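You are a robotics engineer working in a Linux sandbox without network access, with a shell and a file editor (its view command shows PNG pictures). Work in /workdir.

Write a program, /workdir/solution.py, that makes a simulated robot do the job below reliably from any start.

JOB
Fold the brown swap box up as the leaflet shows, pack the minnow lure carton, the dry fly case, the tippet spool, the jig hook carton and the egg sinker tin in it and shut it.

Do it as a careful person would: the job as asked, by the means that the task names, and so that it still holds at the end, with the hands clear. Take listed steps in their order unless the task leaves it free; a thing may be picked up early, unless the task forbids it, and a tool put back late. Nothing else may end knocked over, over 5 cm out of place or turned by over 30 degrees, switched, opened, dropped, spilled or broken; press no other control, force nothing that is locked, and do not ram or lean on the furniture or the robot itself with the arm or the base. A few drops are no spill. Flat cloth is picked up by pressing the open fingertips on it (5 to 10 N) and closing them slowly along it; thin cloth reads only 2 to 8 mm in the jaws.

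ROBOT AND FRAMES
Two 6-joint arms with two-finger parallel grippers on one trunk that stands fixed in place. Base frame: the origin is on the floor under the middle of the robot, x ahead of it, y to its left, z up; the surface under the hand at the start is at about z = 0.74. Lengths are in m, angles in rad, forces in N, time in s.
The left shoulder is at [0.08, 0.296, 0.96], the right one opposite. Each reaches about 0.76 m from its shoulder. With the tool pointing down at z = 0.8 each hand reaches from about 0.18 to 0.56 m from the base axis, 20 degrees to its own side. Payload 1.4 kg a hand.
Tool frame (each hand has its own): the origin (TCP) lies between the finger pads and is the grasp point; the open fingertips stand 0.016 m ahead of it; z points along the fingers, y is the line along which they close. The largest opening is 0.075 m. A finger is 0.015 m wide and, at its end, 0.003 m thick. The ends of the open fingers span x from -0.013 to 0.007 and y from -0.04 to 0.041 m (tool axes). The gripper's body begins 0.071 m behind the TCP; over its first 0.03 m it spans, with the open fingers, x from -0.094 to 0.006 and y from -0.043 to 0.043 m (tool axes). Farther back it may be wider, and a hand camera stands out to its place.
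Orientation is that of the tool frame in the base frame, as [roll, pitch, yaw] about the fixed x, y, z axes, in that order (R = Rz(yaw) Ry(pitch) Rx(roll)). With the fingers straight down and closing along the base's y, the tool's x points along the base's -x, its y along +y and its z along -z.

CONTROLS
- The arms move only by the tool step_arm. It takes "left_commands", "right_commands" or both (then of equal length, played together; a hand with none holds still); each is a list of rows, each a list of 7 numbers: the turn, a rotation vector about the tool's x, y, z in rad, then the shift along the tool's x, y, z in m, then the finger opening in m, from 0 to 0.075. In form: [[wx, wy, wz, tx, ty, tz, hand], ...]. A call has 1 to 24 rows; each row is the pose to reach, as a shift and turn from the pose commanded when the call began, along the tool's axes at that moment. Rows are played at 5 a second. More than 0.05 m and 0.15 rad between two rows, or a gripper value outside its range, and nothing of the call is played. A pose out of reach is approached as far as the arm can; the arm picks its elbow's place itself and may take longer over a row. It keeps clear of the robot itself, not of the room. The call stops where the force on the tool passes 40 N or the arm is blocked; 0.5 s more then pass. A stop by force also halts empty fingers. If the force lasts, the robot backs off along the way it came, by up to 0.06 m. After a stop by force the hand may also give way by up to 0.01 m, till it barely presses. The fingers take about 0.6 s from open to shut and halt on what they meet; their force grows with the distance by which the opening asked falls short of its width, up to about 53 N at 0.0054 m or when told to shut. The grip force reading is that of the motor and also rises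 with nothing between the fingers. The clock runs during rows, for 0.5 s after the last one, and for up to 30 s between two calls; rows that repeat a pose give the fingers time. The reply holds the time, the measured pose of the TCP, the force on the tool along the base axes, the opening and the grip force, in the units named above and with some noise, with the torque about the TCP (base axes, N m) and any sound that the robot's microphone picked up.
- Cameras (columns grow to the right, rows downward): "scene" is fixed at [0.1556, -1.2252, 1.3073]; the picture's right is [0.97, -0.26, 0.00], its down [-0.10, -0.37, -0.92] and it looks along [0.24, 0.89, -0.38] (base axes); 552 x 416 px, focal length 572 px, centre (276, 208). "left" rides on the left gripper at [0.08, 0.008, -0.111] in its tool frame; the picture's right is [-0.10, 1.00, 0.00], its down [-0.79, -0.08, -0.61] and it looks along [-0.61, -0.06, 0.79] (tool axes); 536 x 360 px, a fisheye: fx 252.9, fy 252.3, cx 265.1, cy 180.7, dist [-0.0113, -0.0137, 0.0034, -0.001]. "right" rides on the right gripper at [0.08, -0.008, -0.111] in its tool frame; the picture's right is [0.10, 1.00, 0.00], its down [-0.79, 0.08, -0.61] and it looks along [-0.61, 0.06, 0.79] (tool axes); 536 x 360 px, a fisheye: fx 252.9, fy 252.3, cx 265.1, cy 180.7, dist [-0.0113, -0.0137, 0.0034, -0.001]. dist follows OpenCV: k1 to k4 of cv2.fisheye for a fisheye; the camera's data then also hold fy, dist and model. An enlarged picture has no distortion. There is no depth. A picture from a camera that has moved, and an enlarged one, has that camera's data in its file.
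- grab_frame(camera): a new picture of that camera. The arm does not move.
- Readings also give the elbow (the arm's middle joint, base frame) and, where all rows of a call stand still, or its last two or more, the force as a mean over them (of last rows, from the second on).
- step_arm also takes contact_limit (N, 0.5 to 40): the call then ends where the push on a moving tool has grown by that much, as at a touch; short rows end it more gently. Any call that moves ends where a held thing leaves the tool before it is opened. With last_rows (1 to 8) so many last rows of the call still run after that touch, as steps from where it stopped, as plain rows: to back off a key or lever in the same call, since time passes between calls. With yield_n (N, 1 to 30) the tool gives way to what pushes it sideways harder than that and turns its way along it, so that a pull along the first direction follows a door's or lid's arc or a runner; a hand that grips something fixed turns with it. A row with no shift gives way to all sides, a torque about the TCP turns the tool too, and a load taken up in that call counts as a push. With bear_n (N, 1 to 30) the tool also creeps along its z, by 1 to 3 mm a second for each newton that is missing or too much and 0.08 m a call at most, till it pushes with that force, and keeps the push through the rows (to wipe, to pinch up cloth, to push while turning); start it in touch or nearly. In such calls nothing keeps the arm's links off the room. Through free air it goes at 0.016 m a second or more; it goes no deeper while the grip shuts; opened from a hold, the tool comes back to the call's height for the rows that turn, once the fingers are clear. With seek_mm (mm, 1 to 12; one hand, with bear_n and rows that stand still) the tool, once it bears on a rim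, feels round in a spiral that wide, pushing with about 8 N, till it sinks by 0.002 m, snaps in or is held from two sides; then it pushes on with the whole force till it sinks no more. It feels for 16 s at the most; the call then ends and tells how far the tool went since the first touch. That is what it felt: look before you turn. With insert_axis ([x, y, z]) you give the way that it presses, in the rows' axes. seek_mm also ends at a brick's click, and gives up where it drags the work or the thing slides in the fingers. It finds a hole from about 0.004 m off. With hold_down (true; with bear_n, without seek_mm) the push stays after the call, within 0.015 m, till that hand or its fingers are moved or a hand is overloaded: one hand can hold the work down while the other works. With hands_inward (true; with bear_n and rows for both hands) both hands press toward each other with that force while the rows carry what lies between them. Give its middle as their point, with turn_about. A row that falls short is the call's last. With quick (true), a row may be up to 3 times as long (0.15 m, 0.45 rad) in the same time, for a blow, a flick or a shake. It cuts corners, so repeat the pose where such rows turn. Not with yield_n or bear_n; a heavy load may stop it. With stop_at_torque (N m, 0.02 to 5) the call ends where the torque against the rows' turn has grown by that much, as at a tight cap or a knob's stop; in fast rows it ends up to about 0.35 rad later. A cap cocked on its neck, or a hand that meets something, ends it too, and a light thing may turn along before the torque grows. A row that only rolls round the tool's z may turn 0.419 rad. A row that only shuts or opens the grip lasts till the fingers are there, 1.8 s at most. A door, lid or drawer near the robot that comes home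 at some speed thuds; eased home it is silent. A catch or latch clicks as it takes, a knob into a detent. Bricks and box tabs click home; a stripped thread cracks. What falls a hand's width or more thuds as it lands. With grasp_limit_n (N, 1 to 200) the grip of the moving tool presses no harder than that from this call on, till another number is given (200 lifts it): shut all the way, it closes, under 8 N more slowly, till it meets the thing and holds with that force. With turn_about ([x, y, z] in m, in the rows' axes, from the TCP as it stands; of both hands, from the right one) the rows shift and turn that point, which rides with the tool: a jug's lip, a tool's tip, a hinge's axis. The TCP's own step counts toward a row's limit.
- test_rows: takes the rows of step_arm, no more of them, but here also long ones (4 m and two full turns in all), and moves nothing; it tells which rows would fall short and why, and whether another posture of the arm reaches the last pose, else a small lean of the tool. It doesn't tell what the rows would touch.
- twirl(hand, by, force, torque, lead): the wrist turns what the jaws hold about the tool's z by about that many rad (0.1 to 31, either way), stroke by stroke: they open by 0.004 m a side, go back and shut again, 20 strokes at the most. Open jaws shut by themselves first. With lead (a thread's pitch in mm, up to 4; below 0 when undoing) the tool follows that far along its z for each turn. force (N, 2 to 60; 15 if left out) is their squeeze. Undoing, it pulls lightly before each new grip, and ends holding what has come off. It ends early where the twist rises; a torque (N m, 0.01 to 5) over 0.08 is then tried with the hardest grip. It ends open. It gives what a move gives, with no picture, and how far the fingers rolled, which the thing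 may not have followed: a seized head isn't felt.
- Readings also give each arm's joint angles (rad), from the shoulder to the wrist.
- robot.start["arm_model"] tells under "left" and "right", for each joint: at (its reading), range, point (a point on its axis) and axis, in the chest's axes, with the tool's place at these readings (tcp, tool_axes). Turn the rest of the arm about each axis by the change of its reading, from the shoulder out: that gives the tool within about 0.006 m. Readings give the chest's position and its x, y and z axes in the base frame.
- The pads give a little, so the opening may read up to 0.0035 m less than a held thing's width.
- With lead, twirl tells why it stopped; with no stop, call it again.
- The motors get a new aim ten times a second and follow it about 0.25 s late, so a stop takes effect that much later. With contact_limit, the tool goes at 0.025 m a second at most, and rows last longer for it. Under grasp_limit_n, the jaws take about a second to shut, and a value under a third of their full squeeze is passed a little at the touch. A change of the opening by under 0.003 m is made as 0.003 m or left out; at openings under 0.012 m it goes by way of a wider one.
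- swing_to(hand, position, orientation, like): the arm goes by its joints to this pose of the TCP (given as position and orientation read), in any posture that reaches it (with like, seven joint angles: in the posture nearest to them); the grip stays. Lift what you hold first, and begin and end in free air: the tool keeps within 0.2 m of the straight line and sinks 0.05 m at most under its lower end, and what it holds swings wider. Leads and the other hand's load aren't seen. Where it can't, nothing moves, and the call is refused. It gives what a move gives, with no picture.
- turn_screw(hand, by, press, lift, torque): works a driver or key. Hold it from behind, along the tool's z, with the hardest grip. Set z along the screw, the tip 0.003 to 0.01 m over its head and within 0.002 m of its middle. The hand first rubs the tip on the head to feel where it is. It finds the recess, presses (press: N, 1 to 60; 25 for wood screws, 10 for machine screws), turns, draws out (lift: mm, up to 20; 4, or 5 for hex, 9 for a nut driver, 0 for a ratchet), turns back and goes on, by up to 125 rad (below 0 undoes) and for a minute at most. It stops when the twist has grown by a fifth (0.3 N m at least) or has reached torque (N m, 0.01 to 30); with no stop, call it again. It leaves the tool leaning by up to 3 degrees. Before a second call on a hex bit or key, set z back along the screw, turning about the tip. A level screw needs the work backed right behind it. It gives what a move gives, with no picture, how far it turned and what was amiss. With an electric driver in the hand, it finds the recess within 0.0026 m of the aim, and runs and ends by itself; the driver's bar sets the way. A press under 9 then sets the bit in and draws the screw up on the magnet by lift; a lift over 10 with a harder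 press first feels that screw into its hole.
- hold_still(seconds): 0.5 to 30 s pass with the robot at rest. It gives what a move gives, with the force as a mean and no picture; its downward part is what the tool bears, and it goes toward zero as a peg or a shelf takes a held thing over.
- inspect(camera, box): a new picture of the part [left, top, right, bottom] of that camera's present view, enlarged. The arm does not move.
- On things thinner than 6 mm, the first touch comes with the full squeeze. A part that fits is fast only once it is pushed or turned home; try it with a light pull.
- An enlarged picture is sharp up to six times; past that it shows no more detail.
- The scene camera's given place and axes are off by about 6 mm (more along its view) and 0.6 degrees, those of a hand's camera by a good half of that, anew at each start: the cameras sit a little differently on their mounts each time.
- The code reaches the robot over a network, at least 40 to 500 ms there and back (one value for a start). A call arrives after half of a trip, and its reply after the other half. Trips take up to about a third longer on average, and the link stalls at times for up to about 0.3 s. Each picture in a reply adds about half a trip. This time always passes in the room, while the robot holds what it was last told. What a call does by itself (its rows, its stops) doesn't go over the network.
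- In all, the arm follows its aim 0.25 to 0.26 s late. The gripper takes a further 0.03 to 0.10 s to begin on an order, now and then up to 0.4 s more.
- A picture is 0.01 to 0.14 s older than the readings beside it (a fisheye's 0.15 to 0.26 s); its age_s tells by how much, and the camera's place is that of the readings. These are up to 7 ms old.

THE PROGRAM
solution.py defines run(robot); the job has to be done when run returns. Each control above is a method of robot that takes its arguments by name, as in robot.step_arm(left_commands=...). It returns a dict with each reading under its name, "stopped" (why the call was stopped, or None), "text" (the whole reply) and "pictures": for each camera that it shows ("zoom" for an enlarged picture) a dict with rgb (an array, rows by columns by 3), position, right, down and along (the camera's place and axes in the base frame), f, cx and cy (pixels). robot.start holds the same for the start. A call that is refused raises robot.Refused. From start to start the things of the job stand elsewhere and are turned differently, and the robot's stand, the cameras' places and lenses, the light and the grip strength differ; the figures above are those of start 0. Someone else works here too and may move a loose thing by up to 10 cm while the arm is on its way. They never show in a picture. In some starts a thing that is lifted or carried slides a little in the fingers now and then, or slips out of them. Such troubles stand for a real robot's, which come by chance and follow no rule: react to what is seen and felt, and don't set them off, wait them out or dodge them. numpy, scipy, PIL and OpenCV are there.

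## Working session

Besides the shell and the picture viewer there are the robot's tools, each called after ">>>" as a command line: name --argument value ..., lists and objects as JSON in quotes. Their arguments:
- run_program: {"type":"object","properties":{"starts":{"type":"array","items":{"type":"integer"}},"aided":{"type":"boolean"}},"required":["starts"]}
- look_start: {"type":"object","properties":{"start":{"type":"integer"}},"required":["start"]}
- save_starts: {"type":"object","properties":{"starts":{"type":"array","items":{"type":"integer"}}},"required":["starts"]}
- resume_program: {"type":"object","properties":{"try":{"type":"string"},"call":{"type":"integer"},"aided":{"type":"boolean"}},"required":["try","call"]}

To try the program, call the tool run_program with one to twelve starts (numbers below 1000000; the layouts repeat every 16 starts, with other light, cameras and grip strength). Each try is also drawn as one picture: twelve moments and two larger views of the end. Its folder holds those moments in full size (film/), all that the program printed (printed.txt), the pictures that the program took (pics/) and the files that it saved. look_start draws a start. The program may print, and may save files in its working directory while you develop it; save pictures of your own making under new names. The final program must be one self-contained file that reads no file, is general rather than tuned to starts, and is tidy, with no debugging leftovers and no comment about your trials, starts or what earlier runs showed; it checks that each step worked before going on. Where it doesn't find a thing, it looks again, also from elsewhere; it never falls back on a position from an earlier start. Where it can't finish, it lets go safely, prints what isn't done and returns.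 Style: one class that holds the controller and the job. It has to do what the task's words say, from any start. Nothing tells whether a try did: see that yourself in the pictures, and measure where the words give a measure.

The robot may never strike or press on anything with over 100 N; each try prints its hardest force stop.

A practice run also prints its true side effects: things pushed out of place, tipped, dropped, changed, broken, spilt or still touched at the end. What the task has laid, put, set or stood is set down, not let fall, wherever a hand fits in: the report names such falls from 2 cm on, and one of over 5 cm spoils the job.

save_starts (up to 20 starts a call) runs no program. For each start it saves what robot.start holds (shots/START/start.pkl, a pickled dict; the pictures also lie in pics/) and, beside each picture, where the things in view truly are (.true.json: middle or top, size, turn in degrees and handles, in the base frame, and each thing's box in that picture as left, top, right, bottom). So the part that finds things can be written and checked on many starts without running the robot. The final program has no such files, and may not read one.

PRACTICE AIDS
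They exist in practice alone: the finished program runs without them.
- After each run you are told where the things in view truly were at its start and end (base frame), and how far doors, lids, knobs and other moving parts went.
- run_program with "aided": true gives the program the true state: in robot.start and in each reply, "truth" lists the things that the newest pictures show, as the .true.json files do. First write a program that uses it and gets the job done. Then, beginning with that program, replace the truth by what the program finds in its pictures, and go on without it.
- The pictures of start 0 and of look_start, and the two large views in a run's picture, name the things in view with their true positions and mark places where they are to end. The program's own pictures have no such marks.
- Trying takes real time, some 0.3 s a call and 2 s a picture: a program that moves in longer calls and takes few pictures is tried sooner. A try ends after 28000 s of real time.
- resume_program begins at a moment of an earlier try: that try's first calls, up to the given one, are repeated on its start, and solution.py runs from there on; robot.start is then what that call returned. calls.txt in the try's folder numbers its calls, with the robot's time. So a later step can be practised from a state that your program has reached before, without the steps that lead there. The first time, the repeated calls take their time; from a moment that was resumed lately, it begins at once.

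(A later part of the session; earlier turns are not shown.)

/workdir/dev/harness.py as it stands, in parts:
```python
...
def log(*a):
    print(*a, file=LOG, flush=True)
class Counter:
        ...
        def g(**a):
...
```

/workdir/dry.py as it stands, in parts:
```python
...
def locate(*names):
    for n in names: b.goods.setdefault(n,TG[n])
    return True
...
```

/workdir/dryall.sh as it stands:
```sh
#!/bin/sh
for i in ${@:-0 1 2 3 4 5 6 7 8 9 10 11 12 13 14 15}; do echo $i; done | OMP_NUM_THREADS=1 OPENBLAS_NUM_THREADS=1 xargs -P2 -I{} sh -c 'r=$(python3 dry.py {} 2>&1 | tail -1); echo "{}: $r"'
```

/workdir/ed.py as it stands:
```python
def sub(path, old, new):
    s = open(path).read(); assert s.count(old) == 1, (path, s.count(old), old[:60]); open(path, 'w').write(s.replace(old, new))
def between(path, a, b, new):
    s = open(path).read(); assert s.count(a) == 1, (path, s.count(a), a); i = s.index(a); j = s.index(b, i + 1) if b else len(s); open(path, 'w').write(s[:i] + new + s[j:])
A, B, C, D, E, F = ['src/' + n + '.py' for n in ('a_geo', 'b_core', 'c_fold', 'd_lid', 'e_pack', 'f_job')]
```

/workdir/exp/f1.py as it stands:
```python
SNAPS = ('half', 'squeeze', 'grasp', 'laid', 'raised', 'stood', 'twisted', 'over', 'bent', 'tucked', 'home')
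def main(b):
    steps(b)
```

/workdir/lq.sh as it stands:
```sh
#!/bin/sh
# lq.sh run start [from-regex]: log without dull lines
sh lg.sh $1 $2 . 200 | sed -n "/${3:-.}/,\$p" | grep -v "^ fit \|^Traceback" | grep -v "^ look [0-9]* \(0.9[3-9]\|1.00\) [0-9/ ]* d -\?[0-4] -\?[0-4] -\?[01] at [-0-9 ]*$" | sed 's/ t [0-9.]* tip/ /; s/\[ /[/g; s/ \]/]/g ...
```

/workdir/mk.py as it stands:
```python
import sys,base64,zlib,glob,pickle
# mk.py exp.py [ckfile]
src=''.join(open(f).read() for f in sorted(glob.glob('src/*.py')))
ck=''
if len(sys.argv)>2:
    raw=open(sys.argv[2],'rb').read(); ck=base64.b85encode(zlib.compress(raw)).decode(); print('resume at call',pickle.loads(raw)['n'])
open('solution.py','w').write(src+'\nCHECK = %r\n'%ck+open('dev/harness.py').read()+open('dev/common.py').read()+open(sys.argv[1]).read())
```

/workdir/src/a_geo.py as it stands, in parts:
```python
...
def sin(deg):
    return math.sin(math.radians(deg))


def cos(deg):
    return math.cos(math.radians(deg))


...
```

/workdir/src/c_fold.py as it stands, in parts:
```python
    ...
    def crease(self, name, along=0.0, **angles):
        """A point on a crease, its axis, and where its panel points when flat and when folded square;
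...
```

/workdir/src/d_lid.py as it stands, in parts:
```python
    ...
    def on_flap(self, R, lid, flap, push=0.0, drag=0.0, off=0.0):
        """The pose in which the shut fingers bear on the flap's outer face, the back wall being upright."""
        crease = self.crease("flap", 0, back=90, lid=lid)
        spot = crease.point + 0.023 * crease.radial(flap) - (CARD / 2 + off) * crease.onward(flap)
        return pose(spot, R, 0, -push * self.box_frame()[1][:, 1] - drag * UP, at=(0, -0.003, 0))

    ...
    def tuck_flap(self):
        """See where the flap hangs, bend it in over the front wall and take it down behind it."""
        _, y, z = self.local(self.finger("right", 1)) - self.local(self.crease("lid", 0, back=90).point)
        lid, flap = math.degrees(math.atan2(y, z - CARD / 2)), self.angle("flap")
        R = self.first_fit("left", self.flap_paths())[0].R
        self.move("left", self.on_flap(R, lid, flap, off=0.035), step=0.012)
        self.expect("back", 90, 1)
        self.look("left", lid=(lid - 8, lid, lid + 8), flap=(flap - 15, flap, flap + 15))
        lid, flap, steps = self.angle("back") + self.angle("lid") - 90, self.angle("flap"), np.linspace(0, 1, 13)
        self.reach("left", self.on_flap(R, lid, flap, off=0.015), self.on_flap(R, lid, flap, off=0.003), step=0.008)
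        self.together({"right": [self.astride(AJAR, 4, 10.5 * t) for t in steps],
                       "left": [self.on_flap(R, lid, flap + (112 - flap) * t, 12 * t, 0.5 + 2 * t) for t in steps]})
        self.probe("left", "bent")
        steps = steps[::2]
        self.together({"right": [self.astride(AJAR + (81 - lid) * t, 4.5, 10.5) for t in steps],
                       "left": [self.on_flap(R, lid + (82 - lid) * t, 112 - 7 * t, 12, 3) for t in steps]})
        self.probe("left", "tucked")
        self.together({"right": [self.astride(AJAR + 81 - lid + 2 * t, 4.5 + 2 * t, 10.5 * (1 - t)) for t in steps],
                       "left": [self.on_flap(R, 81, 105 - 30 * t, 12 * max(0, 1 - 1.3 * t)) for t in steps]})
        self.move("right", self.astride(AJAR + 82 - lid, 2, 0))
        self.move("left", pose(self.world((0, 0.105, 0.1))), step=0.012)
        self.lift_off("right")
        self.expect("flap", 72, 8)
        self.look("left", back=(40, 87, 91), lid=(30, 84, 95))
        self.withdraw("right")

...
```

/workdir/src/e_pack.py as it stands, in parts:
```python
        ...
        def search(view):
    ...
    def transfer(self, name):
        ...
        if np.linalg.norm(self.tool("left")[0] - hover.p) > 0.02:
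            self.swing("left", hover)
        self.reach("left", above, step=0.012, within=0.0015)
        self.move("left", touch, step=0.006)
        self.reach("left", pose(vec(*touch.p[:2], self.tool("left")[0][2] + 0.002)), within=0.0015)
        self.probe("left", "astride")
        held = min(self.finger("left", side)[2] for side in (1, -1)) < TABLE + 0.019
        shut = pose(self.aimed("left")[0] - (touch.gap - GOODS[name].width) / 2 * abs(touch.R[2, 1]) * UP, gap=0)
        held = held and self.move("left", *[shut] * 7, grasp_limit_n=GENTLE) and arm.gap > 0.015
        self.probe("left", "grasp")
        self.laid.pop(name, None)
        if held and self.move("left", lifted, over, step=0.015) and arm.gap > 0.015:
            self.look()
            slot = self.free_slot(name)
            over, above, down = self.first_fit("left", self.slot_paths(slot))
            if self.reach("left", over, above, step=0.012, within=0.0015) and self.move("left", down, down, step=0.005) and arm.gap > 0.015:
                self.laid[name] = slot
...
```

View /workdir/v/a.jpg

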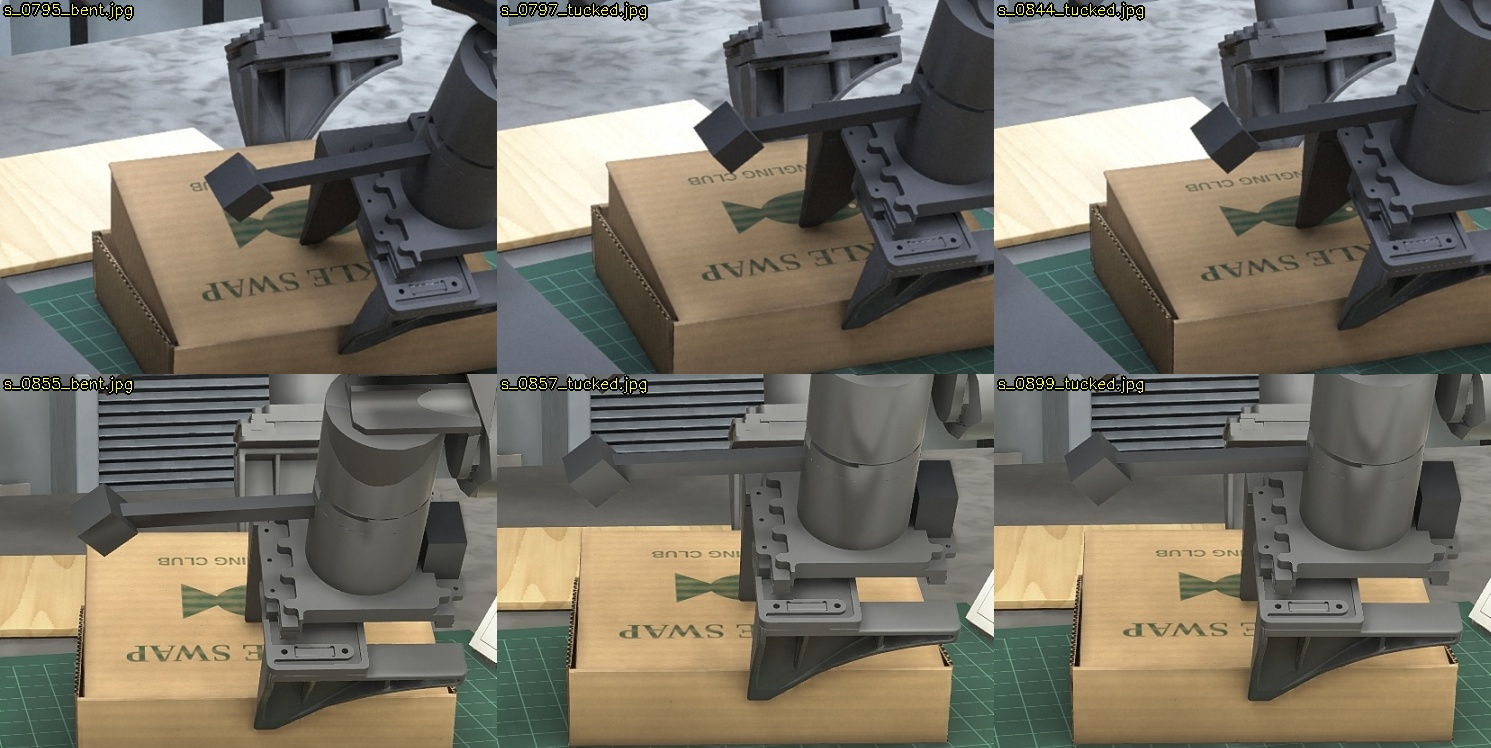

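```bash
cd /workdir; cat > t34.py <<'EOF'
import glob,re,sys,numpy as np
for f in sorted(glob.glob('runs/%s_start*/log.txt'%sys.argv[1])):
    L=open(f).read().split('\n'); out=[]
    for i,l in enumerate(L):
        m=re.search(r'look.* d (\S+ \S+) .* (lid \S+ flap \S+)$',l)
        if m and any('bent left' in k for k in L[i+1:i+3]): out.append('| d %s %s'%m.groups())
        m=re.search(r'(bent|tucked) left .* tip \[([^\]]*)\]',l)
        if m:
            x,y,z=map(float,m.group(2).split()); g=dict(re.findall(r'(back|lid|flap) (\d+)',L[i+1]))
            if len(g)<3: continue
            b,li,fl=(np.radians(float(g[k])) for k in('back','lid','flap'))
            c=np.array([-81.5-43.5*np.cos(b)-153.5*np.cos(b+li),1.5+43.5*np.sin(b)+153.5*np.sin(b+li)]); d=np.array([-np.cos(b+li+fl),np.sin(b+li+fl)])
            out.append('%s r %.0f fl %s z %.0f edge %.0f;'%(m.group(1)[0],((y,z)-c)@d,g['flap'],z,(c+33*d)[1]))
    if out: print(f[5:-8],*out)
EOF
python3 t34.py '05[567]'
```

```text
055_start0 | d -2 -6 lid 74/72 flap 65/64 | d 2 0 lid 73/73 flap 58/64 b r 24 fl 122 z 69 edge 60; t r 25 fl 114 z 47 edge 40;
055_start14 | d -2 -6 lid 74/73 flap 60/64 b r 29 fl 123 z 67 edge 63; t r 30 fl 114 z 42 edge 40;
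055_start2 | d -2 -6 lid 74/73 flap 46/65 b r 20 fl 120 z 68 edge 55; t r 20 fl 112 z 47 edge 34;
055_start23 | d -1 -4 lid 73/72 flap 60/65 b r 28 fl 122 z 68 edge 63; t r 29 fl 113 z 43 edge 39;
055_start8 | d -1 -7 lid 74/73 flap 61/66 b r 30 fl 123 z 65 edge 63; t r 30 fl 118 z 52 edge 50; | d -1 -5 lid 74/73 flap 69/70 b r 28 fl 124 z 68 edge 63; t r 27 fl 114 z 44 edge 40;
056_start1 | d -1 -5 lid 73/72 flap 59/66 b r 24 fl 122 z 69 edge 60; t r 27 fl 111 z 40 edge 34;
056_start10 | d -2 -6 lid 74/73 flap 50/64 b r 23 fl 121 z 69 edge 60; t r 23 fl 112 z 44 edge 34;
056_start11 | d 2 -8 lid 73/72 flap 55/64 b r 26 fl 122 z 67 edge 60; t r 28 fl 113 z 42 edge 37;
056_start12 | d 2 -7 lid 74/73 flap 58/65 b r 27 fl 123 z 68 edge 63; t r 27 fl 114 z 45 edge 40;
056_start13 | d -4 -7 lid 74/73 flap 56/64 b r 30 fl 122 z 66 edge 63; t r 30 fl 114 z 45 edge 42;
056_start3 b r 22 fl 121 z 69 edge 58; t r 24 fl 114 z 49 edge 40;
056_start4 | d -2 -8 lid 73/73 flap 64/66 b r 23 fl 120 z 67 edge 58; t r 22 fl 112 z 45 edge 34;
056_start5 | d -2 -6 lid 74/72 flap 50/64 b r 27 fl 122 z 68 edge 63; t r 26 fl 115 z 49 edge 42;
056_start6 | d -2 -5 lid 74/72 flap 61/65 b r 23 fl 120 z 67 edge 58; t r 21 fl 112 z 46 edge 34;
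057_start17 | d -3 -7 lid 73/73 flap 57/66 b r 28 fl 122 z 68 edge 63; t r 30 fl 112 z 40 edge 37;
057_start18 | d -2 -7 lid 72/71 flap 59/65 b r 19 fl 121 z 71 edge 58; t r 19 fl 112 z 48 edge 34;
057_start21 | d -2 -3 lid 73/71 flap 59/66 b r 23 fl 121 z 70 edge 60; t r 23 fl 113 z 47 edge 37;
057_start25 | d -2 -8 lid 74/73 flap 58/65 b r 27 fl 121 z 64 edge 58; t r 28 fl 116 z 49 edge 45;
057_start30 | d -2 -6 lid 74/73 flap 54/63 | d 1 -0 lid 73/73 flap 53/63 b r 29 fl 122 z 66 edge 63; t r 29 fl 113 z 43 edge 39;
057_start39 | d -4 -6 lid 74/73 flap 57/65 | d 1 1 lid 74/73 flap 57/65 b r 32 fl 124 z 67 edge 68; t r 33 fl 116 z 47 edge 47; | d -2 -5 lid 74/73 flap 69/70 b r 27 fl 122 z 66 edge 60; t r 27 fl 114 z 45 edge 40;
057_start47 | d -2 -5 lid 74/73 flap 60/66 b r 28 fl 124 z 68 edge 63; t r 29 fl 116 z 48 edge 45;
057_start9 | d -1 -7 lid 74/73 flap 57/65 b r 31 fl 124 z 69 edge 68; t r 31 fl 116 z 48 edge 47; | d -1 -5 lid 74/74 flap 64/70 b r 30 fl 122 z 66 edge 63; t r 30 fl 116 z 48 edge 45;
```

```bash
cd /workdir && cat > /tmp/e.py <<'EOF'
from ed import *
sub(D, "crease.point + 0.023 * crease.radial(flap)", "crease.point + 0.018 * crease.radial(flap)")
sub(D, "AJAR + (81 - lid) * t", "AJAR + (83 - lid) * t")
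sub(D, "lid + (82 - lid) * t", "lid + (85 - lid) * t")
sub(D, "AJAR + 81 - lid + 2 * t", "AJAR + 83 - lid + 2 * t")
sub(D, "self.on_flap(R, 81, 105 - 30 * t", "self.on_flap(R, 85 - 2 * t, 105 - 30 * t")
sub(D, "AJAR + 82 - lid, 2, 0", "AJAR + 84 - lid, 2, 0")
EOF
PYTHONPATH=. python3 /tmp/e.py; sed -i 's/    for n in names: b.goods.setdefault(n,TG\[n\])/    for n in names: b.goods[n]=np.array([*b.world(b.laid[n])[:2],np.degrees(b.x[5])]) if n in b.laid else TG[n].copy()/' dry.py; python3 mk.py exp/f1.py && sh dryall.sh 9 7 14 8 && for i in 7 9 14 8; do echo "== $i"; sed -n '/===== pack/,/===== shut/p' /tmp/dry$i/log.txt | grep "pick\|remark" | uniq | cut -c1-120; done; sh lq.sh 057 30 "== fold_front" | sed '/== fold_back/,$d' | cut -c1-140
```

```text
7: dry ok 433 calls 912 s
9: dry ok 443 calls 932 s
8: dry ok 392 calls 820 s
14: dry ok 465 calls 960 s
== 7
  remark arrange -0.004 [  0.385  -0.161 -10.   ]
   pick [0.21 0.15 0.82] 192 [-0.2   0.17 -0.97] sway 0 0.075
== 9
  remark arrange -0.004 [  0.385  -0.173 -10.   ]
  remark fit left 0.0
   pick [0.23 0.17 0.82] 186 [-0.09  0.24 -0.97] sway 0 0.075
  remark fit left 0.0
   pick [0.23 0.17 0.82] 186 [-0.09  0.24 -0.97] sway 0 0.075
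   pick [0.22 0.   0.82] 190 [-0.17  0.2  -0.97] sway 0 0.07
== 14
  remark arrange -0.008 [  0.36  -0.22 -20.  ]
   pick [0.57 0.01 0.82] 7 [ 0.07 -0.55 -0.83] sway 11 0.057999999999999996
== 8
  remark arrange -0.002 [  0.385  -0.212 -10.   ]
   pick [0.61 0.08 0.82] 7 [ 0.19 -0.52 -0.83] sway 11 0.057999999999999996
===== fold_front
 look 0416 0.90 291/337 294/310 d 2 1 0 at 402 -293 0 
 look 0425 0.89 240/273 276/305 d 4 0 -0 at 406 -293 -0 
# 428 under left  [1.2 154.4 20.] miss [1.2 5.7 -1.2] [0.5 0. 0.5] F [-6.8 7.2 2.5] gap 0.0 grip 37.8
# 430 upright left  [2.4 82.1 51.5] miss [2.3 3.1 -0.] [0.2 -0.4 0.] F [-5.9 9. 1.8] gap 0.0 grip 38.0
 look 0434 0.86 lead 53 d 0 1 -1 at 407 -292 -1 front 45/44
 remark arrange -0.005 [0.371 -0.207 -10.]
 remark fit left -0.001
 look 0442 0.83 317/383 230/274 d 2 -1 1 at 373 -207 -9 
 remark fit left -0.001
# 458 STOP stopped in row 1 (left hand): the held thing left the tool; the commanded pose is now the 
 remark sync left True
 remark sync right True
# 462 STOP stopped in row 3 (left hand): the held thing left the tool; the commanded pose is now the 
 remark sync left True
 remark sync right True
# 466 down left  [0.2 66.5 2.] miss [-0.1 -1.9 -1.9] [-1.4 0.8 0.4] F [-2.2 5.2 13.2] gap 0.0278 grip 2.3
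# 467 squeeze left  [0.4 74.4 4.1] miss [-0.3 -3.5 0.2] [-1.3 0.8 -0.5] F [-2.1 4.7 7.4] gap 0.0086 grip 41.8
# 470 down left  [-0.3 78.3 3.1] miss [0.4 4.4 -0.9] [0.2 0.7 0.3] F [1.8 -2.3 13.1] gap 0.0187 grip 0.0
# 471 squeeze left  [0.7 74.9 4.6] miss [0.1 -3.1 0.7] [-2. 1.7 0.3] F [-2.2 8.5 9.4] gap 0.0091 grip 55.1
# 473 down left  [-1.6 76. 4.] miss [-1.3 2.4 0.] [0.3 0.9 0.] F [3.1 -3.7 11.6] gap 0.0178 grip 0.1
# 474 squeeze left  [-0.3 75. 4.2] miss [-0.8 -2.8 0.2] [-1.8 2.1 0.1] F [-3.6 9.8 10.5] gap 0.0091 grip 55.4
# 476 down left  [-2.7 76.9 2.8] miss [-2.2 3.4 -1.2] [0.2 0.8 -0.1] F [-2.5 4.7 12.4] gap 0.018 grip 0.0
# 477 squeeze left  [-0.4 74. 4.3] miss [2.1 -8.5 5.8] [-3.5 1.7 0.1] F [2.9 1. 8.4] gap 0.0098 grip 54.8
# 479 down left  [-1.7 77.7 3.4] miss [-1.1 4. -0.5] [0.7 0.7 -0.] F [3.9 -5.4 12.7] gap 0.018 grip 0.0
# 480 squeeze left  [-0.5 74.7 3.7] miss [-1.1 -3.1 -0.3] [-1.3 0.9 -0.3] F [-3.4 7.7 9.] gap 0.0089 grip 55.0
# 482 down left  [-1.2 77.9 3.5] miss [-0.6 4.2 -0.5] [0.1 1. 0.2] F [3.6 -3.6 13.5] gap 0.018 grip 0.1
# 483 squeeze left  [-0.7 73.8 4.2] miss [1.7 -8.7 5.6] [-3.7 1.7 0.1] F [-1.4 8.5 8.6] gap 0.0096 grip 54.5
# 485 down left  [-2.1 76.6 3.1] miss [-1.7 3. -0.9] [0.2 0.8 -0.2] F [3.3 -5.3 11.9] gap 0.0173 grip 0.1
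# 486 squeeze left  [-1.1 73.8 4.] miss [-1.8 -3.8 0.1] [-1.7 1.9 -0.2] F [-2.6 7.8 8.3] gap 0.0091 grip 55.0
# 488 down left  [-1.7 76.1 3.6] miss [-1.3 2.5 -0.4] [-0.2 0.5 -0.1] F [0.3 -1.7 11.1] gap 0.018 grip 0.0
# 489 squeeze left  [-0.8 74. 4.2] miss [1.7 -8.4 5.6] [-3.5 1.6 0.2] F [-0.6 7.4 8.8] gap 0.0098 grip 55.0
# 491 down left  [-3. 76.1 2.9] miss [-2.7 2.7 -1.] [0.1 1.1 -0.] F [2.6 -4.4 12.9] gap 0.0182 grip 0.1
# 492 squeeze left  [-2.1 73.8 3.9] miss [-2.8 -3.7 -0.] [-1.5 1.6 -0.5] F [-1.8 6.7 9.8] gap 0.0086 grip 54.9
# 494 down left  [-3.1 75.6 3.5] miss [-2.9 2.2 -0.4] [-0.2 1. 0.1] F [2.3 -3.1 13.] gap 0.0175 grip 0.1
# 495 squeeze left  [-1.8 72.9 4.2] miss [0.5 -9.4 5.6] [-3.6 2.1 -0.1] F [0.8 5.8 8.1] gap 0.0096 grip 54.9
# 497 down left  [-3.4 76.1 3.2] miss [-3.1 2.7 -0.8] [0.1 0.6 -0.3] F [-0.4 1.5 11.8] gap 0.0175 grip 0.0
# 498 squeeze left  [-1.6 73.2 4.8] miss [-2.3 -4.4 0.9] [-2. 1.9 -0.2] F [-3.8 8.7 8.7] gap 0.0091 grip 54.9
# 500 down left  [-4.1 75.4 3.9] miss [-3.8 2.2 -0.1] [-0.1 0.8 -0.3] F [3.5 -4.3 11.4] gap 0.019 grip 0.0
# 501 squeeze left  [-1.7 73.2 4.7] miss [0.7 -9.1 6.1] [-3.5 2.1 0.] F [2.4 2.2 9.1] gap 0.0098 grip 54.6
 look 0509 0.74 lead 3 d 2 -7 -1 at 375 -214 -11 front 90/90 top 52/77 inner 127/102
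 look 0513 0.82 lead 0 d -0 2 0 at 375 -213 -10 front 89/90 top 52/77 inner 111/102
 remark arrange -0.002 [0.385 -0.2 -10.]
 remark fit left 0.0
 look 0519 0.88 302/347 296/334 d -5 -2 -0 at 380 -202 -10 top 52/78 inner 111/101
 remark fit left -0.006
# 536 down left  [-8.8 76.1 2.1] miss [-7.4 9.1 -1.8] [1.4 2.5 0.] F [-1.3 5.7 14.9] gap 0.0278 grip 0.0
# 537 TEXT ['heard: click, click']
# 537 squeeze left  [-7. 77.2 4.1] miss [-7.1 0.5 0.2] [-0.3 2.1 -0.8] F [-5.6 9.1 10.3] gap 0.0086 grip 55.1
 look 0551 0.83 393/461 359/446 d 7 -1 -1 at 387 -203 -11 
MARK fold_front 557 1039.9 real 1644 cpu 71
```

```bash
cd /workdir && sed -i 's/\*\[shut\] \* 7/*[shut] * 10/' src/e_pack.py && printf 'SNAPS = ()\ndef main(b):\n    steps(b)\n' > exp/f2.py && python3 mk.py exp/f2.py && rm -rf bak/src_058 && cp -r src bak/src_058; df -h /workdir | tail -1; du -sh runs
```

```text
/dev/vda        252G  9.7G   72G  12% /
8.2G	runs
```

>>> run_program --starts '[24,42,41,55,46,32,35,36,38,43,44,45]' --aided true

```text
start 24: the program ran to its end; ended at 1354 s after 770 calls; force stops 1, the hardest at 40 N; side effects: none; picture: runs/058_start24/film.png
truly, at the start (base frame, m): brown swap box middle [0.5, -0.24, 0.741], turned -180.0 degrees; minnow lure carton middle [0.606, 0.083, 0.76], turned -87.0 degrees; brown swap box inside top [0.5, -0.242, 0.743], turned -180.0 degrees; dry fly case middle [0.519, 0.118, 0.757], turned -87.0 degrees; tippet spool middle [0.438, 0.162, 0.757], turned 106.0 degrees; jig hook carton middle [0.524, 0.027, 0.757], turned -87.0 degrees; egg sinker tin middle [0.459, -0.011, 0.758], turned 98.0 degrees; brown swap box right front ear middle [0.377, -0.135, 0.741], turned to -0.0 degrees (shut 90.0, open 0.0);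 brown swap box right side middle [0.377, -0.24, 0.741], turned to 0.0 degrees (shut 90.0, open 0.0); brown swap box front wall middle [0.5, -0.137, 0.741], turned to -0.0 degrees (shut 90.0, open 0.0); brown swap box wall top middle [0.5, -0.112, 0.741], turned to -0.0 degrees (shut 90.0, open 0.0); brown swap box inner wall middle [0.5, -0.088, 0.741], turned to 0.0 degrees (shut 90.0, open 0.0); brown swap box right back ear middle [0.377, -0.343, 0.741], turned to 0.0 degrees (shut 90.0, open 0.0); swap goods board middle [0.501, 0.077, 0.744], turned -87.0 degrees; brown swap box back wall middle [0.5, -0.344, 0.741], turned to -0.0 degrees (shut 90.0, open 0.0); brown swap box left front ear middle [0.623, -0.135, 0.741], turned to -0.0 degrees (shut 90.0, open 0.0)
truly, at the end (base frame, m): brown swap box middle [0.39, -0.191, 0.741], turned 170.0 degrees; brown swap box inside top [0.39, -0.192, 0.743], turned 170.0 degrees; brown swap box back wall middle [0.376, -0.272, 0.763], turned to 87.0 degrees (shut 90.0, open 0.0); brown swap box right back ear middle [0.301, -0.255, 0.763], turned to 89.3 degrees (shut 90.0, open 0.0); brown swap box lid middle [0.389, -0.198, 0.785], turned to 92.8 degrees (shut 90.0, open 0.0); brown swap box right lid wing middle [0.293, -0.179, 0.768], turned to 87.7 degrees (shut 90.0, open 0.0); brown swap box right side middle [0.29, -0.174, 0.763], turned to 89.3 degrees (shut 90.0, open 0.0); brown swap box left side middle [0.49, -0.207, 0.763], turned to 89.1 degrees (shut 90.0, open 0.0); brown swap box wall top middle [0.403, -0.113, 0.785], turned to 79.4 degrees (shut 90.0, open 0.0); brown swap box lid flap middle [0.402, -0.121, 0.768], turned to 86.6 degrees (shut 90.0, open 0.0); brown swap box inner wall middle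 [0.402, -0.117, 0.765], turned to 99.5 degrees (shut 90.0, open 0.0); brown swap box right front ear middle [0.329, -0.101, 0.763], turned to 89.5 degrees (shut 90.0, open 0.0); brown swap box front wall middle [0.404, -0.11, 0.763], turned to 89.4 degrees (shut 90.0, open 0.0)
truly, parts that move: brown swap box right front ear turns from 90 (shut) to 0 (open) degrees: -0 at the start, -19.7 to 154.7 on the way, 89.5 at the end; brown swap box right side turns from 90 (shut) to 0 (open) degrees: 0 at the start, 0 to 142.9 on the way, 89.3 at the end; brown swap box front wall turns from 90 (shut) to 0 (open) degrees: -0 at the start, -0.5 to 91.3 on the way, 89.4 at the end; brown swap box wall top turns from 90 (shut) to 0 (open) degrees: -0 at the start, -0 to 96.5 on the way, 79.4 at the end; brown swap box inner wall turns from 90 (shut) to 0 (open) degrees: 0 at the start, 0 to 107.6 on the way, 99.5 at the end; brown swap box right back ear turns from 90 (shut) to 0 (open) degrees: 0 at the start, -19.7 to 153.2 on the way, 89.3 at the end; brown swap box back wall turns from 90 (shut) to 0 (open) degrees: -0 at the start, -0 to 90.7 on the way, 87 at the end; brown swap box left front ear turns from 90 (shut) to 0 (open) degrees: -0 at the start, -15.5 to 157.4 on the way, 89.5 at the end

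start 42: the program ran to its end; ended at 1564 s after 892 calls; force stops 1, the hardest at 40 N; side effects: none; picture: runs/058_start42/film.png
truly, at the start (base frame, m): brown swap box middle [0.35, -0.19, 0.741], turned -180.0 degrees; minnow lure carton middle [0.455, 0.13, 0.76], turned -90.0 degrees; brown swap box inside top [0.35, -0.192, 0.743], turned -180.0 degrees; dry fly case middle [0.37, 0.17, 0.757], turned -90.0 degrees; tippet spool middle [0.452, 0.041, 0.757], turned 84.0 degrees; jig hook carton middle [0.37, 0.078, 0.757], turned -90.0 degrees; egg sinker tin middle [0.266, 0.142, 0.758], turned 81.0 degrees; swap goods board middle [0.35, 0.13, 0.744], turned -90.0 degrees; brown swap box front wall middle [0.35, -0.087, 0.741], turned to -0.0 degrees (shut 90.0, open 0.0); brown swap box wall top middle [0.35, -0.062, 0.741], turned to -0.0 degrees (shut 90.0, open 0.0); brown swap box right side middle [0.227, -0.19, 0.741], turned to 0.0 degrees (shut 90.0, open 0.0); brown swap box right front ear middle [0.227, -0.085, 0.741], turned to -0.0 degrees (shut 90.0, open 0.0); brown swap box inner wall middle [0.35, -0.038, 0.741], turned to 0.0 degrees (shut 90.0, open 0.0); brown swap box back wall middle [0.35, -0.294, 0.741], turned to -0.0 degrees (shut 90.0, open 0.0); brown swap box left side middle [0.473, -0.19, 0.741], turned to 0.0 degrees (shut 90.0, open 0.0); brown swap box left front ear middle [0.473, -0.085, 0.741], turned to -0.0 degrees (shut 90.0, open 0.0)
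truly, at the end (base frame, m): brown swap box middle [0.399, -0.173, 0.741], turned 174.0 degrees; brown swap box inside top [0.399, -0.175, 0.743], turned 174.0 degrees; brown swap box right back ear middle [0.315, -0.243, 0.763], turned to 89.3 degrees (shut 90.0, open 0.0); brown swap box back wall middle [0.391, -0.255, 0.763], turned to 87.0 degrees (shut 90.0, open 0.0); brown swap box lid middle [0.399, -0.18, 0.784], turned to 93.0 degrees (shut 90.0, open 0.0); brown swap box right lid wing middle [0.302, -0.167, 0.768], turned to 87.5 degrees (shut 90.0, open 0.0); brown swap box right side middle [0.298, -0.163, 0.763], turned to 89.9 degrees (shut 90.0, open 0.0); swap goods board middle [0.35, 0.13, 0.744], turned -90.0 degrees; brown swap box left side middle [0.501, -0.183, 0.763], turned to 89.1 degrees (shut 90.0, open 0.0); brown swap box wall top middle [0.407, -0.095, 0.785], turned to 83.6 degrees (shut 90.0, open 0.0); brown swap box lid flap middle [0.406, -0.103, 0.767], turned to 86.4 degrees (shut 90.0, open 0.0); brown swap box right front ear middle [0.333, -0.087, 0.763], turned to 89.5 degrees (shut 90.0, open 0.0); brown swap box inner wall middle [0.407, -0.099, 0.764], turned to 95.4 degrees (shut 90.0, open 0.0); box leaflet middle [0.643, -0.231, 0.873], turned -89.0 degrees; brown swap box front wall middle [0.408, -0.091, 0.763], turned to 89.3 degrees (shut 90.0, open 0.0)
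truly, parts that move: brown swap box front wall turns from 90 (shut) to 0 (open) degrees: -0 at the start, -0.9 to 91.1 on the way, 89.3 at the end; brown swap box wall top turns from 90 (shut) to 0 (open) degrees: -0 at the start, -0 to 97.7 on the way, 83.6 at the end; brown swap box right side turns from 90 (shut) to 0 (open) degrees: 0 at the start, 0 to 137.7 on the way, 89.9 at the end; brown swap box right front ear turns from 90 (shut) to 0 (open) degrees: -0 at the start, -6.9 to 156.5 on the way, 89.5 at the end; brown swap box inner wall turns from 90 (shut) to 0 (open) degrees: 0 at the start, 0 to 107.9 on the way, 95.4 at the end; brown swap box back wall turns from 90 (shut) to 0 (open) degrees: -0 at the start, -0 to 90.7 on the way, 87 at the end; brown swap box left side turns from 90 (shut) to 0 (open) degrees: 0 at the start, 0 to 142 on the way, 89.1 at the end; brown swap box left front ear turns from 90 (shut) to 0 (open) degrees: -0 at the start, -16.9 to 149.2 on the way, 89.5 at the end

start 41: the program ran to its end; ended at 1561 s after 821 calls; force stops 1, the hardest at 40 N; side effects: none; picture: runs/058_start41/film.png
truly, at the start (base frame, m): brown swap box middle [0.35, -0.24, 0.741], turned -180.0 degrees; minnow lure carton middle [0.462, 0.062, 0.76], turned -98.0 degrees; brown swap box inside top [0.35, -0.242, 0.743], turned -180.0 degrees; dry fly case middle [0.383, 0.114, 0.757], turned -98.0 degrees; tippet spool middle [0.227, 0.169, 0.756], turned 90.0 degrees; jig hook carton middle [0.371, 0.023, 0.757], turned -98.0 degrees; egg sinker tin middle [0.216, 0.003, 0.758], turned 136.0 degrees; swap goods board middle [0.358, 0.077, 0.744], turned -98.0 degrees; brown swap box right side middle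 [0.227, -0.24, 0.741], turned to 0.0 degrees (shut 90.0, open 0.0); brown swap box front wall middle [0.35, -0.137, 0.741], turned to -0.0 degrees (shut 90.0, open 0.0); brown swap box back wall middle [0.35, -0.344, 0.741], turned to -0.0 degrees (shut 90.0, open 0.0); brown swap box wall top middle [0.35, -0.112, 0.741], turned to -0.0 degrees (shut 90.0, open 0.0); brown swap box right front ear middle [0.227, -0.135, 0.741], turned to -0.0 degrees (shut 90.0, open 0.0); brown swap box right back ear middle [0.227, -0.343, 0.741], turned to 0.0 degrees (shut 90.0, open 0.0); brown swap box inner wall middle [0.35, -0.088, 0.741], turned to 0.0 degrees (shut 90.0, open 0.0); brown swap box left side middle [0.473, -0.24, 0.741], turned to 0.0 degrees (shut 90.0, open 0.0)
truly, at the end (base frame, m): brown swap box middle [0.399, -0.205, 0.741], turned 164.0 degrees; brown swap box inside top [0.398, -0.207, 0.743], turned 164.0 degrees; brown swap box back wall middle [0.376, -0.285, 0.763], turned to 87.0 degrees (shut 90.0, open 0.0); brown swap box right back ear middle [0.303, -0.259, 0.763], turned to 89.3 degrees (shut 90.0, open 0.0); brown swap box lid middle [0.397, -0.212, 0.785], turned to 92.8 degrees (shut 90.0, open 0.0); brown swap box right lid wing middle [0.304, -0.182, 0.768], turned to 87.5 degrees (shut 90.0, open 0.0); brown swap box right side middle [0.301, -0.177, 0.763], turned to 89.3 degrees (shut 90.0, open 0.0); brown swap box left lid wing middle [0.492, -0.236, 0.768], turned to 88.0 degrees (shut 90.0, open 0.0); brown swap box left side middle [0.497, -0.233, 0.763], turned to 89.1 degrees (shut 90.0, open 0.0); brown swap box wall top middle [0.42, -0.129, 0.785], turned to 80.0 degrees (shut 90.0, open 0.0); brown swap box lid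 flap middle [0.418, -0.137, 0.768], turned to 86.6 degrees (shut 90.0, open 0.0); brown swap box inner wall middle [0.419, -0.133, 0.765], turned to 98.9 degrees (shut 90.0, open 0.0); brown swap box right front ear middle [0.348, -0.109, 0.763], turned to 89.5 degrees (shut 90.0, open 0.0); brown swap box front wall middle [0.421, -0.126, 0.763], turned to 89.4 degrees (shut 90.0, open 0.0); swap goods board middle [0.358, 0.077, 0.744], turned -98.0 degrees; brown swap box left front ear middle [0.492, -0.15, 0.763], turned to 89.5 degrees (shut 90.0, open 0.0)
truly, parts that move: brown swap box right side turns from 90 (shut) to 0 (open) degrees: 0 at the start, 0 to 140.7 on the way, 89.3 at the end; brown swap box front wall turns from 90 (shut) to 0 (open) degrees: -0 at the start, -1.7 to 91 on the way, 89.4 at the end; brown swap box back wall turns from 90 (shut) to 0 (open) degrees: -0 at the start, -0 to 90.6 on the way, 87 at the end; brown swap box wall top turns from 90 (shut) to 0 (open) degrees: -0 at the start, -0.3 to 96.9 on the way, 80 at the end; brown swap box right front ear turns from 90 (shut) to 0 (open) degrees: -0 at the start, -13.3 to 155.6 on the way, 89.5 at the end; brown swap box right back ear turns from 90 (shut) to 0 (open) degrees: 0 at the start, -13.2 to 151.7 on the way, 89.3 at the end; brown swap box inner wall turns from 90 (shut) to 0 (open) degrees: 0 at the start, -0.1 to 107.5 on the way, 98.9 at the end; brown swap box left side turns from 90 (shut) to 0 (open) degrees: 0 at the start, 0 to 143.5 on the way, 89.1 at the end

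start 55: the program ran to its end; ended at 1575 s after 848 calls; force stops 0; side effects: none; picture: runs/058_start55/film.png
truly, at the start (base frame, m): brown swap box middle [0.35, -0.24, 0.741], turned -180.0 degrees; minnow lure carton middle [0.454, 0.071, 0.76], turned -95.0 degrees; brown swap box inside top [0.35, -0.242, 0.743], turned -180.0 degrees; dry fly case middle [0.372, 0.118, 0.757], turned -95.0 degrees; tippet spool middle [0.208, 0.151, 0.756], turned -29.0 degrees; jig hook carton middle [0.365, 0.027, 0.757], turned -95.0 degrees; egg sinker tin middle [0.294, -0.01, 0.758], turned 167.0 degrees; brown swap box front wall middle [0.35, -0.137, 0.741], turned to -0.0 degrees (shut 90.0, open 0.0); brown swap box wall top middle [0.35, -0.112, 0.741], turned to -0.0 degrees (shut 90.0, open 0.0); brown swap box inner wall middle [0.35, -0.088, 0.741], turned to 0.0 degrees (shut 90.0, open 0.0); brown swap box right side middle [0.227, -0.24, 0.741], turned to 0.0 degrees (shut 90.0, open 0.0); brown swap box right front ear middle [0.227, -0.135, 0.741], turned to -0.0 degrees (shut 90.0, open 0.0); brown swap box left side middle [0.473, -0.24, 0.741], turned to 0.0 degrees (shut 90.0, open 0.0); brown swap box back wall middle [0.35, -0.344, 0.741], turned to -0.0 degrees (shut 90.0, open 0.0); brown swap box left front ear middle [0.473, -0.135, 0.741], turned to -0.0 degrees (shut 90.0, open 0.0); brown swap box right back ear middle [0.227, -0.343, 0.741], turned to 0.0 degrees (shut 90.0, open 0.0)
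truly, at the end (base frame, m): brown swap box middle [0.381, -0.164, 0.741], turned 171.0 degrees; brown swap box inside top [0.381, -0.166, 0.743], turned 171.0 degrees; brown swap box back wall middle [0.368, -0.246, 0.763], turned to 87.0 degrees (shut 90.0, open 0.0); brown swap box right back ear middle [0.293, -0.23, 0.763], turned to 89.3 degrees (shut 90.0, open 0.0); brown swap box lid middle [0.38, -0.171, 0.785], turned to 92.9 degrees (shut 90.0, open 0.0); brown swap box right lid wing middle [0.284, -0.153, 0.768], turned to 87.4 degrees (shut 90.0, open 0.0); brown swap box right side middle [0.281, -0.149, 0.763], turned to 89.5 degrees (shut 90.0, open 0.0); brown swap box left side middle [0.482, -0.18, 0.763], turned to 89.5 degrees (shut 90.0, open 0.0); swap goods board middle [0.349, 0.08, 0.744], turned -95.0 degrees; brown swap box wall top middle [0.393, -0.087, 0.785], turned to 86.6 degrees (shut 90.0, open 0.0); box leaflet middle [0.651, -0.261, 0.873], turned -97.0 degrees; brown swap box lid flap middle [0.392, -0.095, 0.767], turned to 86.5 degrees (shut 90.0, open 0.0); brown swap box inner wall middle [0.393, -0.091, 0.764], turned to 92.5 degrees (shut 90.0, open 0.0); brown swap box right front ear middle [0.32, -0.075, 0.763], turned to 89.5 degrees (shut 90.0, open 0.0); brown swap box front wall middle [0.394, -0.083, 0.763], turned to 89.3 degrees (shut 90.0, open 0.0)
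truly, parts that move: brown swap box front wall turns from 90 (shut) to 0 (open) degrees: -0 at the start, -2.1 to 90.9 on the way, 89.3 at the end; brown swap box wall top turns from 90 (shut) to 0 (open) degrees: -0 at the start, -0.6 to 96.5 on the way, 86.6 at the end; brown swap box inner wall turns from 90 (shut) to 0 (open) degrees: 0 at the start, -0.3 to 106.6 on the way, 92.5 at the end; brown swap box right side turns from 90 (shut) to 0 (open) degrees: 0 at the start, 0 to 140.6 on the way, 89.5 at the end; brown swap box right front ear turns from 90 (shut) to 0 (open) degrees: -0 at the start, -13.1 to 156.5 on the way, 89.5 at the end; brown swap box left side turns from 90 (shut) to 0 (open) degrees: 0 at the start, 0 to 146.2 on the way, 89.5 at the end; brown swap box back wall turns from 90 (shut) to 0 (open) degrees: -0 at the start, -0.8 to 90.6 on the way, 87 at the end; brown swap box left front ear turns from 90 (shut) to 0 (open) degrees: -0 at the start, -27.9 to 149.7 on the way, 89.5 at the end

start 46: the program ran to its end; ended at 1662 s after 872 calls; force stops 1, the hardest at 43 N; side effects: none; picture: runs/058_start46/film.png
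truly, at the start (base frame, m): brown swap box middle [0.45, -0.29, 0.741], turned -180.0 degrees; minnow lure carton middle [0.566, 0.007, 0.76], turned -100.0 degrees; brown swap box inside top [0.45, -0.292, 0.743], turned -180.0 degrees; dry fly case middle [0.488, 0.06, 0.757], turned -100.0 degrees; tippet spool middle [0.401, -0.023, 0.757], turned 109.0 degrees; jig hook carton middle [0.473, -0.031, 0.757], turned -100.0 degrees; egg sinker tin middle [0.313, 0.052, 0.755], turned 3.0 degrees; brown swap box right side middle [0.327, -0.29, 0.741], turned to 0.0 degrees (shut 90.0, open 0.0); brown swap box right front ear middle [0.327, -0.185, 0.741], turned to -0.0 degrees (shut 90.0, open 0.0); brown swap box right back ear middle [0.327, -0.393, 0.741], turned to 0.0 degrees (shut 90.0, open 0.0); brown swap box front wall middle [0.45, -0.187, 0.741], turned to -0.0 degrees (shut 90.0, open 0.0); brown swap box wall top middle [0.45, -0.162, 0.741], turned to -0.0 degrees (shut 90.0, open 0.0); brown swap box back wall middle [0.45, -0.394, 0.741], turned to -0.0 degrees (shut 90.0, open 0.0); brown swap box inner wall middle [0.45, -0.138, 0.741], turned to 0.0 degrees (shut 90.0, open 0.0); brown swap box right lid wing middle [0.337, -0.494, 0.741], turned to 0.0 degrees (shut 90.0, open 0.0); brown swap box left side middle [0.573, -0.29, 0.741], turned to 0.0 degrees (shut 90.0, open 0.0)
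truly, at the end (base frame, m): brown swap box middle [0.354, -0.224, 0.741], turned 160.0 degrees; brown swap box inside top [0.354, -0.225, 0.743], turned 160.0 degrees; brown swap box back wall middle [0.327, -0.302, 0.763], turned to 87.0 degrees (shut 90.0, open 0.0); brown swap box right back ear middle [0.255, -0.272, 0.763], turned to 89.3 degrees (shut 90.0, open 0.0); brown swap box lid middle [0.352, -0.23, 0.784], turned to 93.3 degrees (shut 90.0, open 0.0); brown swap box left lid wing middle [0.445, -0.26, 0.768], turned to 88.0 degrees (shut 90.0, open 0.0); brown swap box left side middle [0.45, -0.258, 0.763], turned to 89.2 degrees (shut 90.0, open 0.0); brown swap box right lid wing middle [0.261, -0.195, 0.768], turned to 88.0 degrees (shut 90.0, open 0.0); brown swap box right side middle [0.259, -0.19, 0.763], turned to 89.2 degrees (shut 90.0, open 0.0); brown swap box wall top middle [0.381, -0.15, 0.785], turned to 80.4 degrees (shut 90.0, open 0.0); brown swap box lid flap middle [0.378, -0.157, 0.766], turned to 86.2 degrees (shut 90.0, open 0.0); brown swap box inner wall middle [0.38, -0.153, 0.765], turned to 98.5 degrees (shut 90.0, open 0.0); brown swap box front wall middle [0.382, -0.147, 0.763], turned to 89.4 degrees (shut 90.0, open 0.0); brown swap box right front ear middle [0.31, -0.125, 0.763], turned to 89.5 degrees (shut 90.0, open 0.0)
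truly, parts that move: brown swap box right side turns from 90 (shut) to 0 (open) degrees: 0 at the start, 0 to 141.5 on the way, 89.2 at the end; brown swap box right front ear turns from 90 (shut) to 0 (open) degrees: -0 at the start, -14.9 to 153.4 on the way, 89.5 at the end; brown swap box right back ear turns from 90 (shut) to 0 (open) degrees: 0 at the start, -14.8 to 143.6 on the way, 89.3 at the end; brown swap box front wall turns from 90 (shut) to 0 (open) degrees: -0 at the start, -1.4 to 90.8 on the way, 89.4 at the end; brown swap box wall top turns from 90 (shut) to 0 (open) degrees: -0 at the start, -0.2 to 94.1 on the way, 80.4 at the end; brown swap box back wall turns from 90 (shut) to 0 (open) degrees: -0 at the start, -0.2 to 90.6 on the way, 87 at the end; brown swap box inner wall turns from 90 (shut) to 0 (open) degrees: 0 at the start, 0 to 107.5 on the way, 98.5 at the end; brown swap box right lid wing turns from 90 (shut) to 0 (open) degrees: 0 at the start, -0.5 to 147.4 on the way, 88 at the end

start 32: the program ran to its end; ended at 1261 s after 683 calls; force stops 0; side effects: none; picture: runs/058_start32/film.png
truly, at the start (base frame, m): brown swap box middle [0.45, -0.14, 0.741], turned -180.0 degrees; minnow lure carton middle [0.56, 0.167, 0.76], turned -90.0 degrees; brown swap box inside top [0.45, -0.142, 0.743], turned -180.0 degrees; dry fly case middle [0.475, 0.208, 0.757], turned -90.0 degrees; tippet spool middle [0.34, 0.192, 0.757], turned 95.0 degrees; jig hook carton middle [0.474, 0.116, 0.757], turned -90.0 degrees; egg sinker tin middle [0.4, 0.103, 0.758], turned 77.0 degrees; brown swap box right side middle [0.327, -0.14, 0.741], turned to 0.0 degrees (shut 90.0, open 0.0); brown swap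 box right front ear middle [0.327, -0.035, 0.741], turned to -0.0 degrees (shut 90.0, open 0.0); brown swap box right back ear middle [0.327, -0.243, 0.741], turned to 0.0 degrees (shut 90.0, open 0.0); brown swap box front wall middle [0.45, -0.037, 0.741], turned to -0.0 degrees (shut 90.0, open 0.0); brown swap box back wall middle [0.45, -0.244, 0.741], turned to -0.0 degrees (shut 90.0, open 0.0); brown swap box wall top middle [0.45, -0.012, 0.741], turned to -0.0 degrees (shut 90.0, open 0.0); brown swap box inner wall middle [0.45, 0.012, 0.741], turned to 0.0 degrees (shut 90.0, open 0.0); brown swap box right lid wing middle [0.337, -0.344, 0.741], turned to 0.0 degrees (shut 90.0, open 0.0); swap goods board middle [0.455, 0.168, 0.744], turned -90.0 degrees
truly, at the end (base frame, m): brown swap box middle [0.416, -0.099, 0.741], turned 179.0 degrees; brown swap box inside top [0.416, -0.1, 0.743], turned 179.0 degrees; brown swap box right back ear middle [0.338, -0.176, 0.763], turned to 89.3 degrees (shut 90.0, open 0.0); swap goods board middle [0.455, 0.168, 0.744], turned -90.0 degrees; brown swap box back wall middle [0.415, -0.181, 0.763], turned to 87.0 degrees (shut 90.0, open 0.0); brown swap box right lid wing middle [0.319, -0.102, 0.768], turned to 87.4 degrees (shut 90.0, open 0.0); brown swap box lid middle [0.416, -0.106, 0.784], turned to 92.9 degrees (shut 90.0, open 0.0); brown swap box right side middle [0.315, -0.097, 0.763], turned to 89.5 degrees (shut 90.0, open 0.0)
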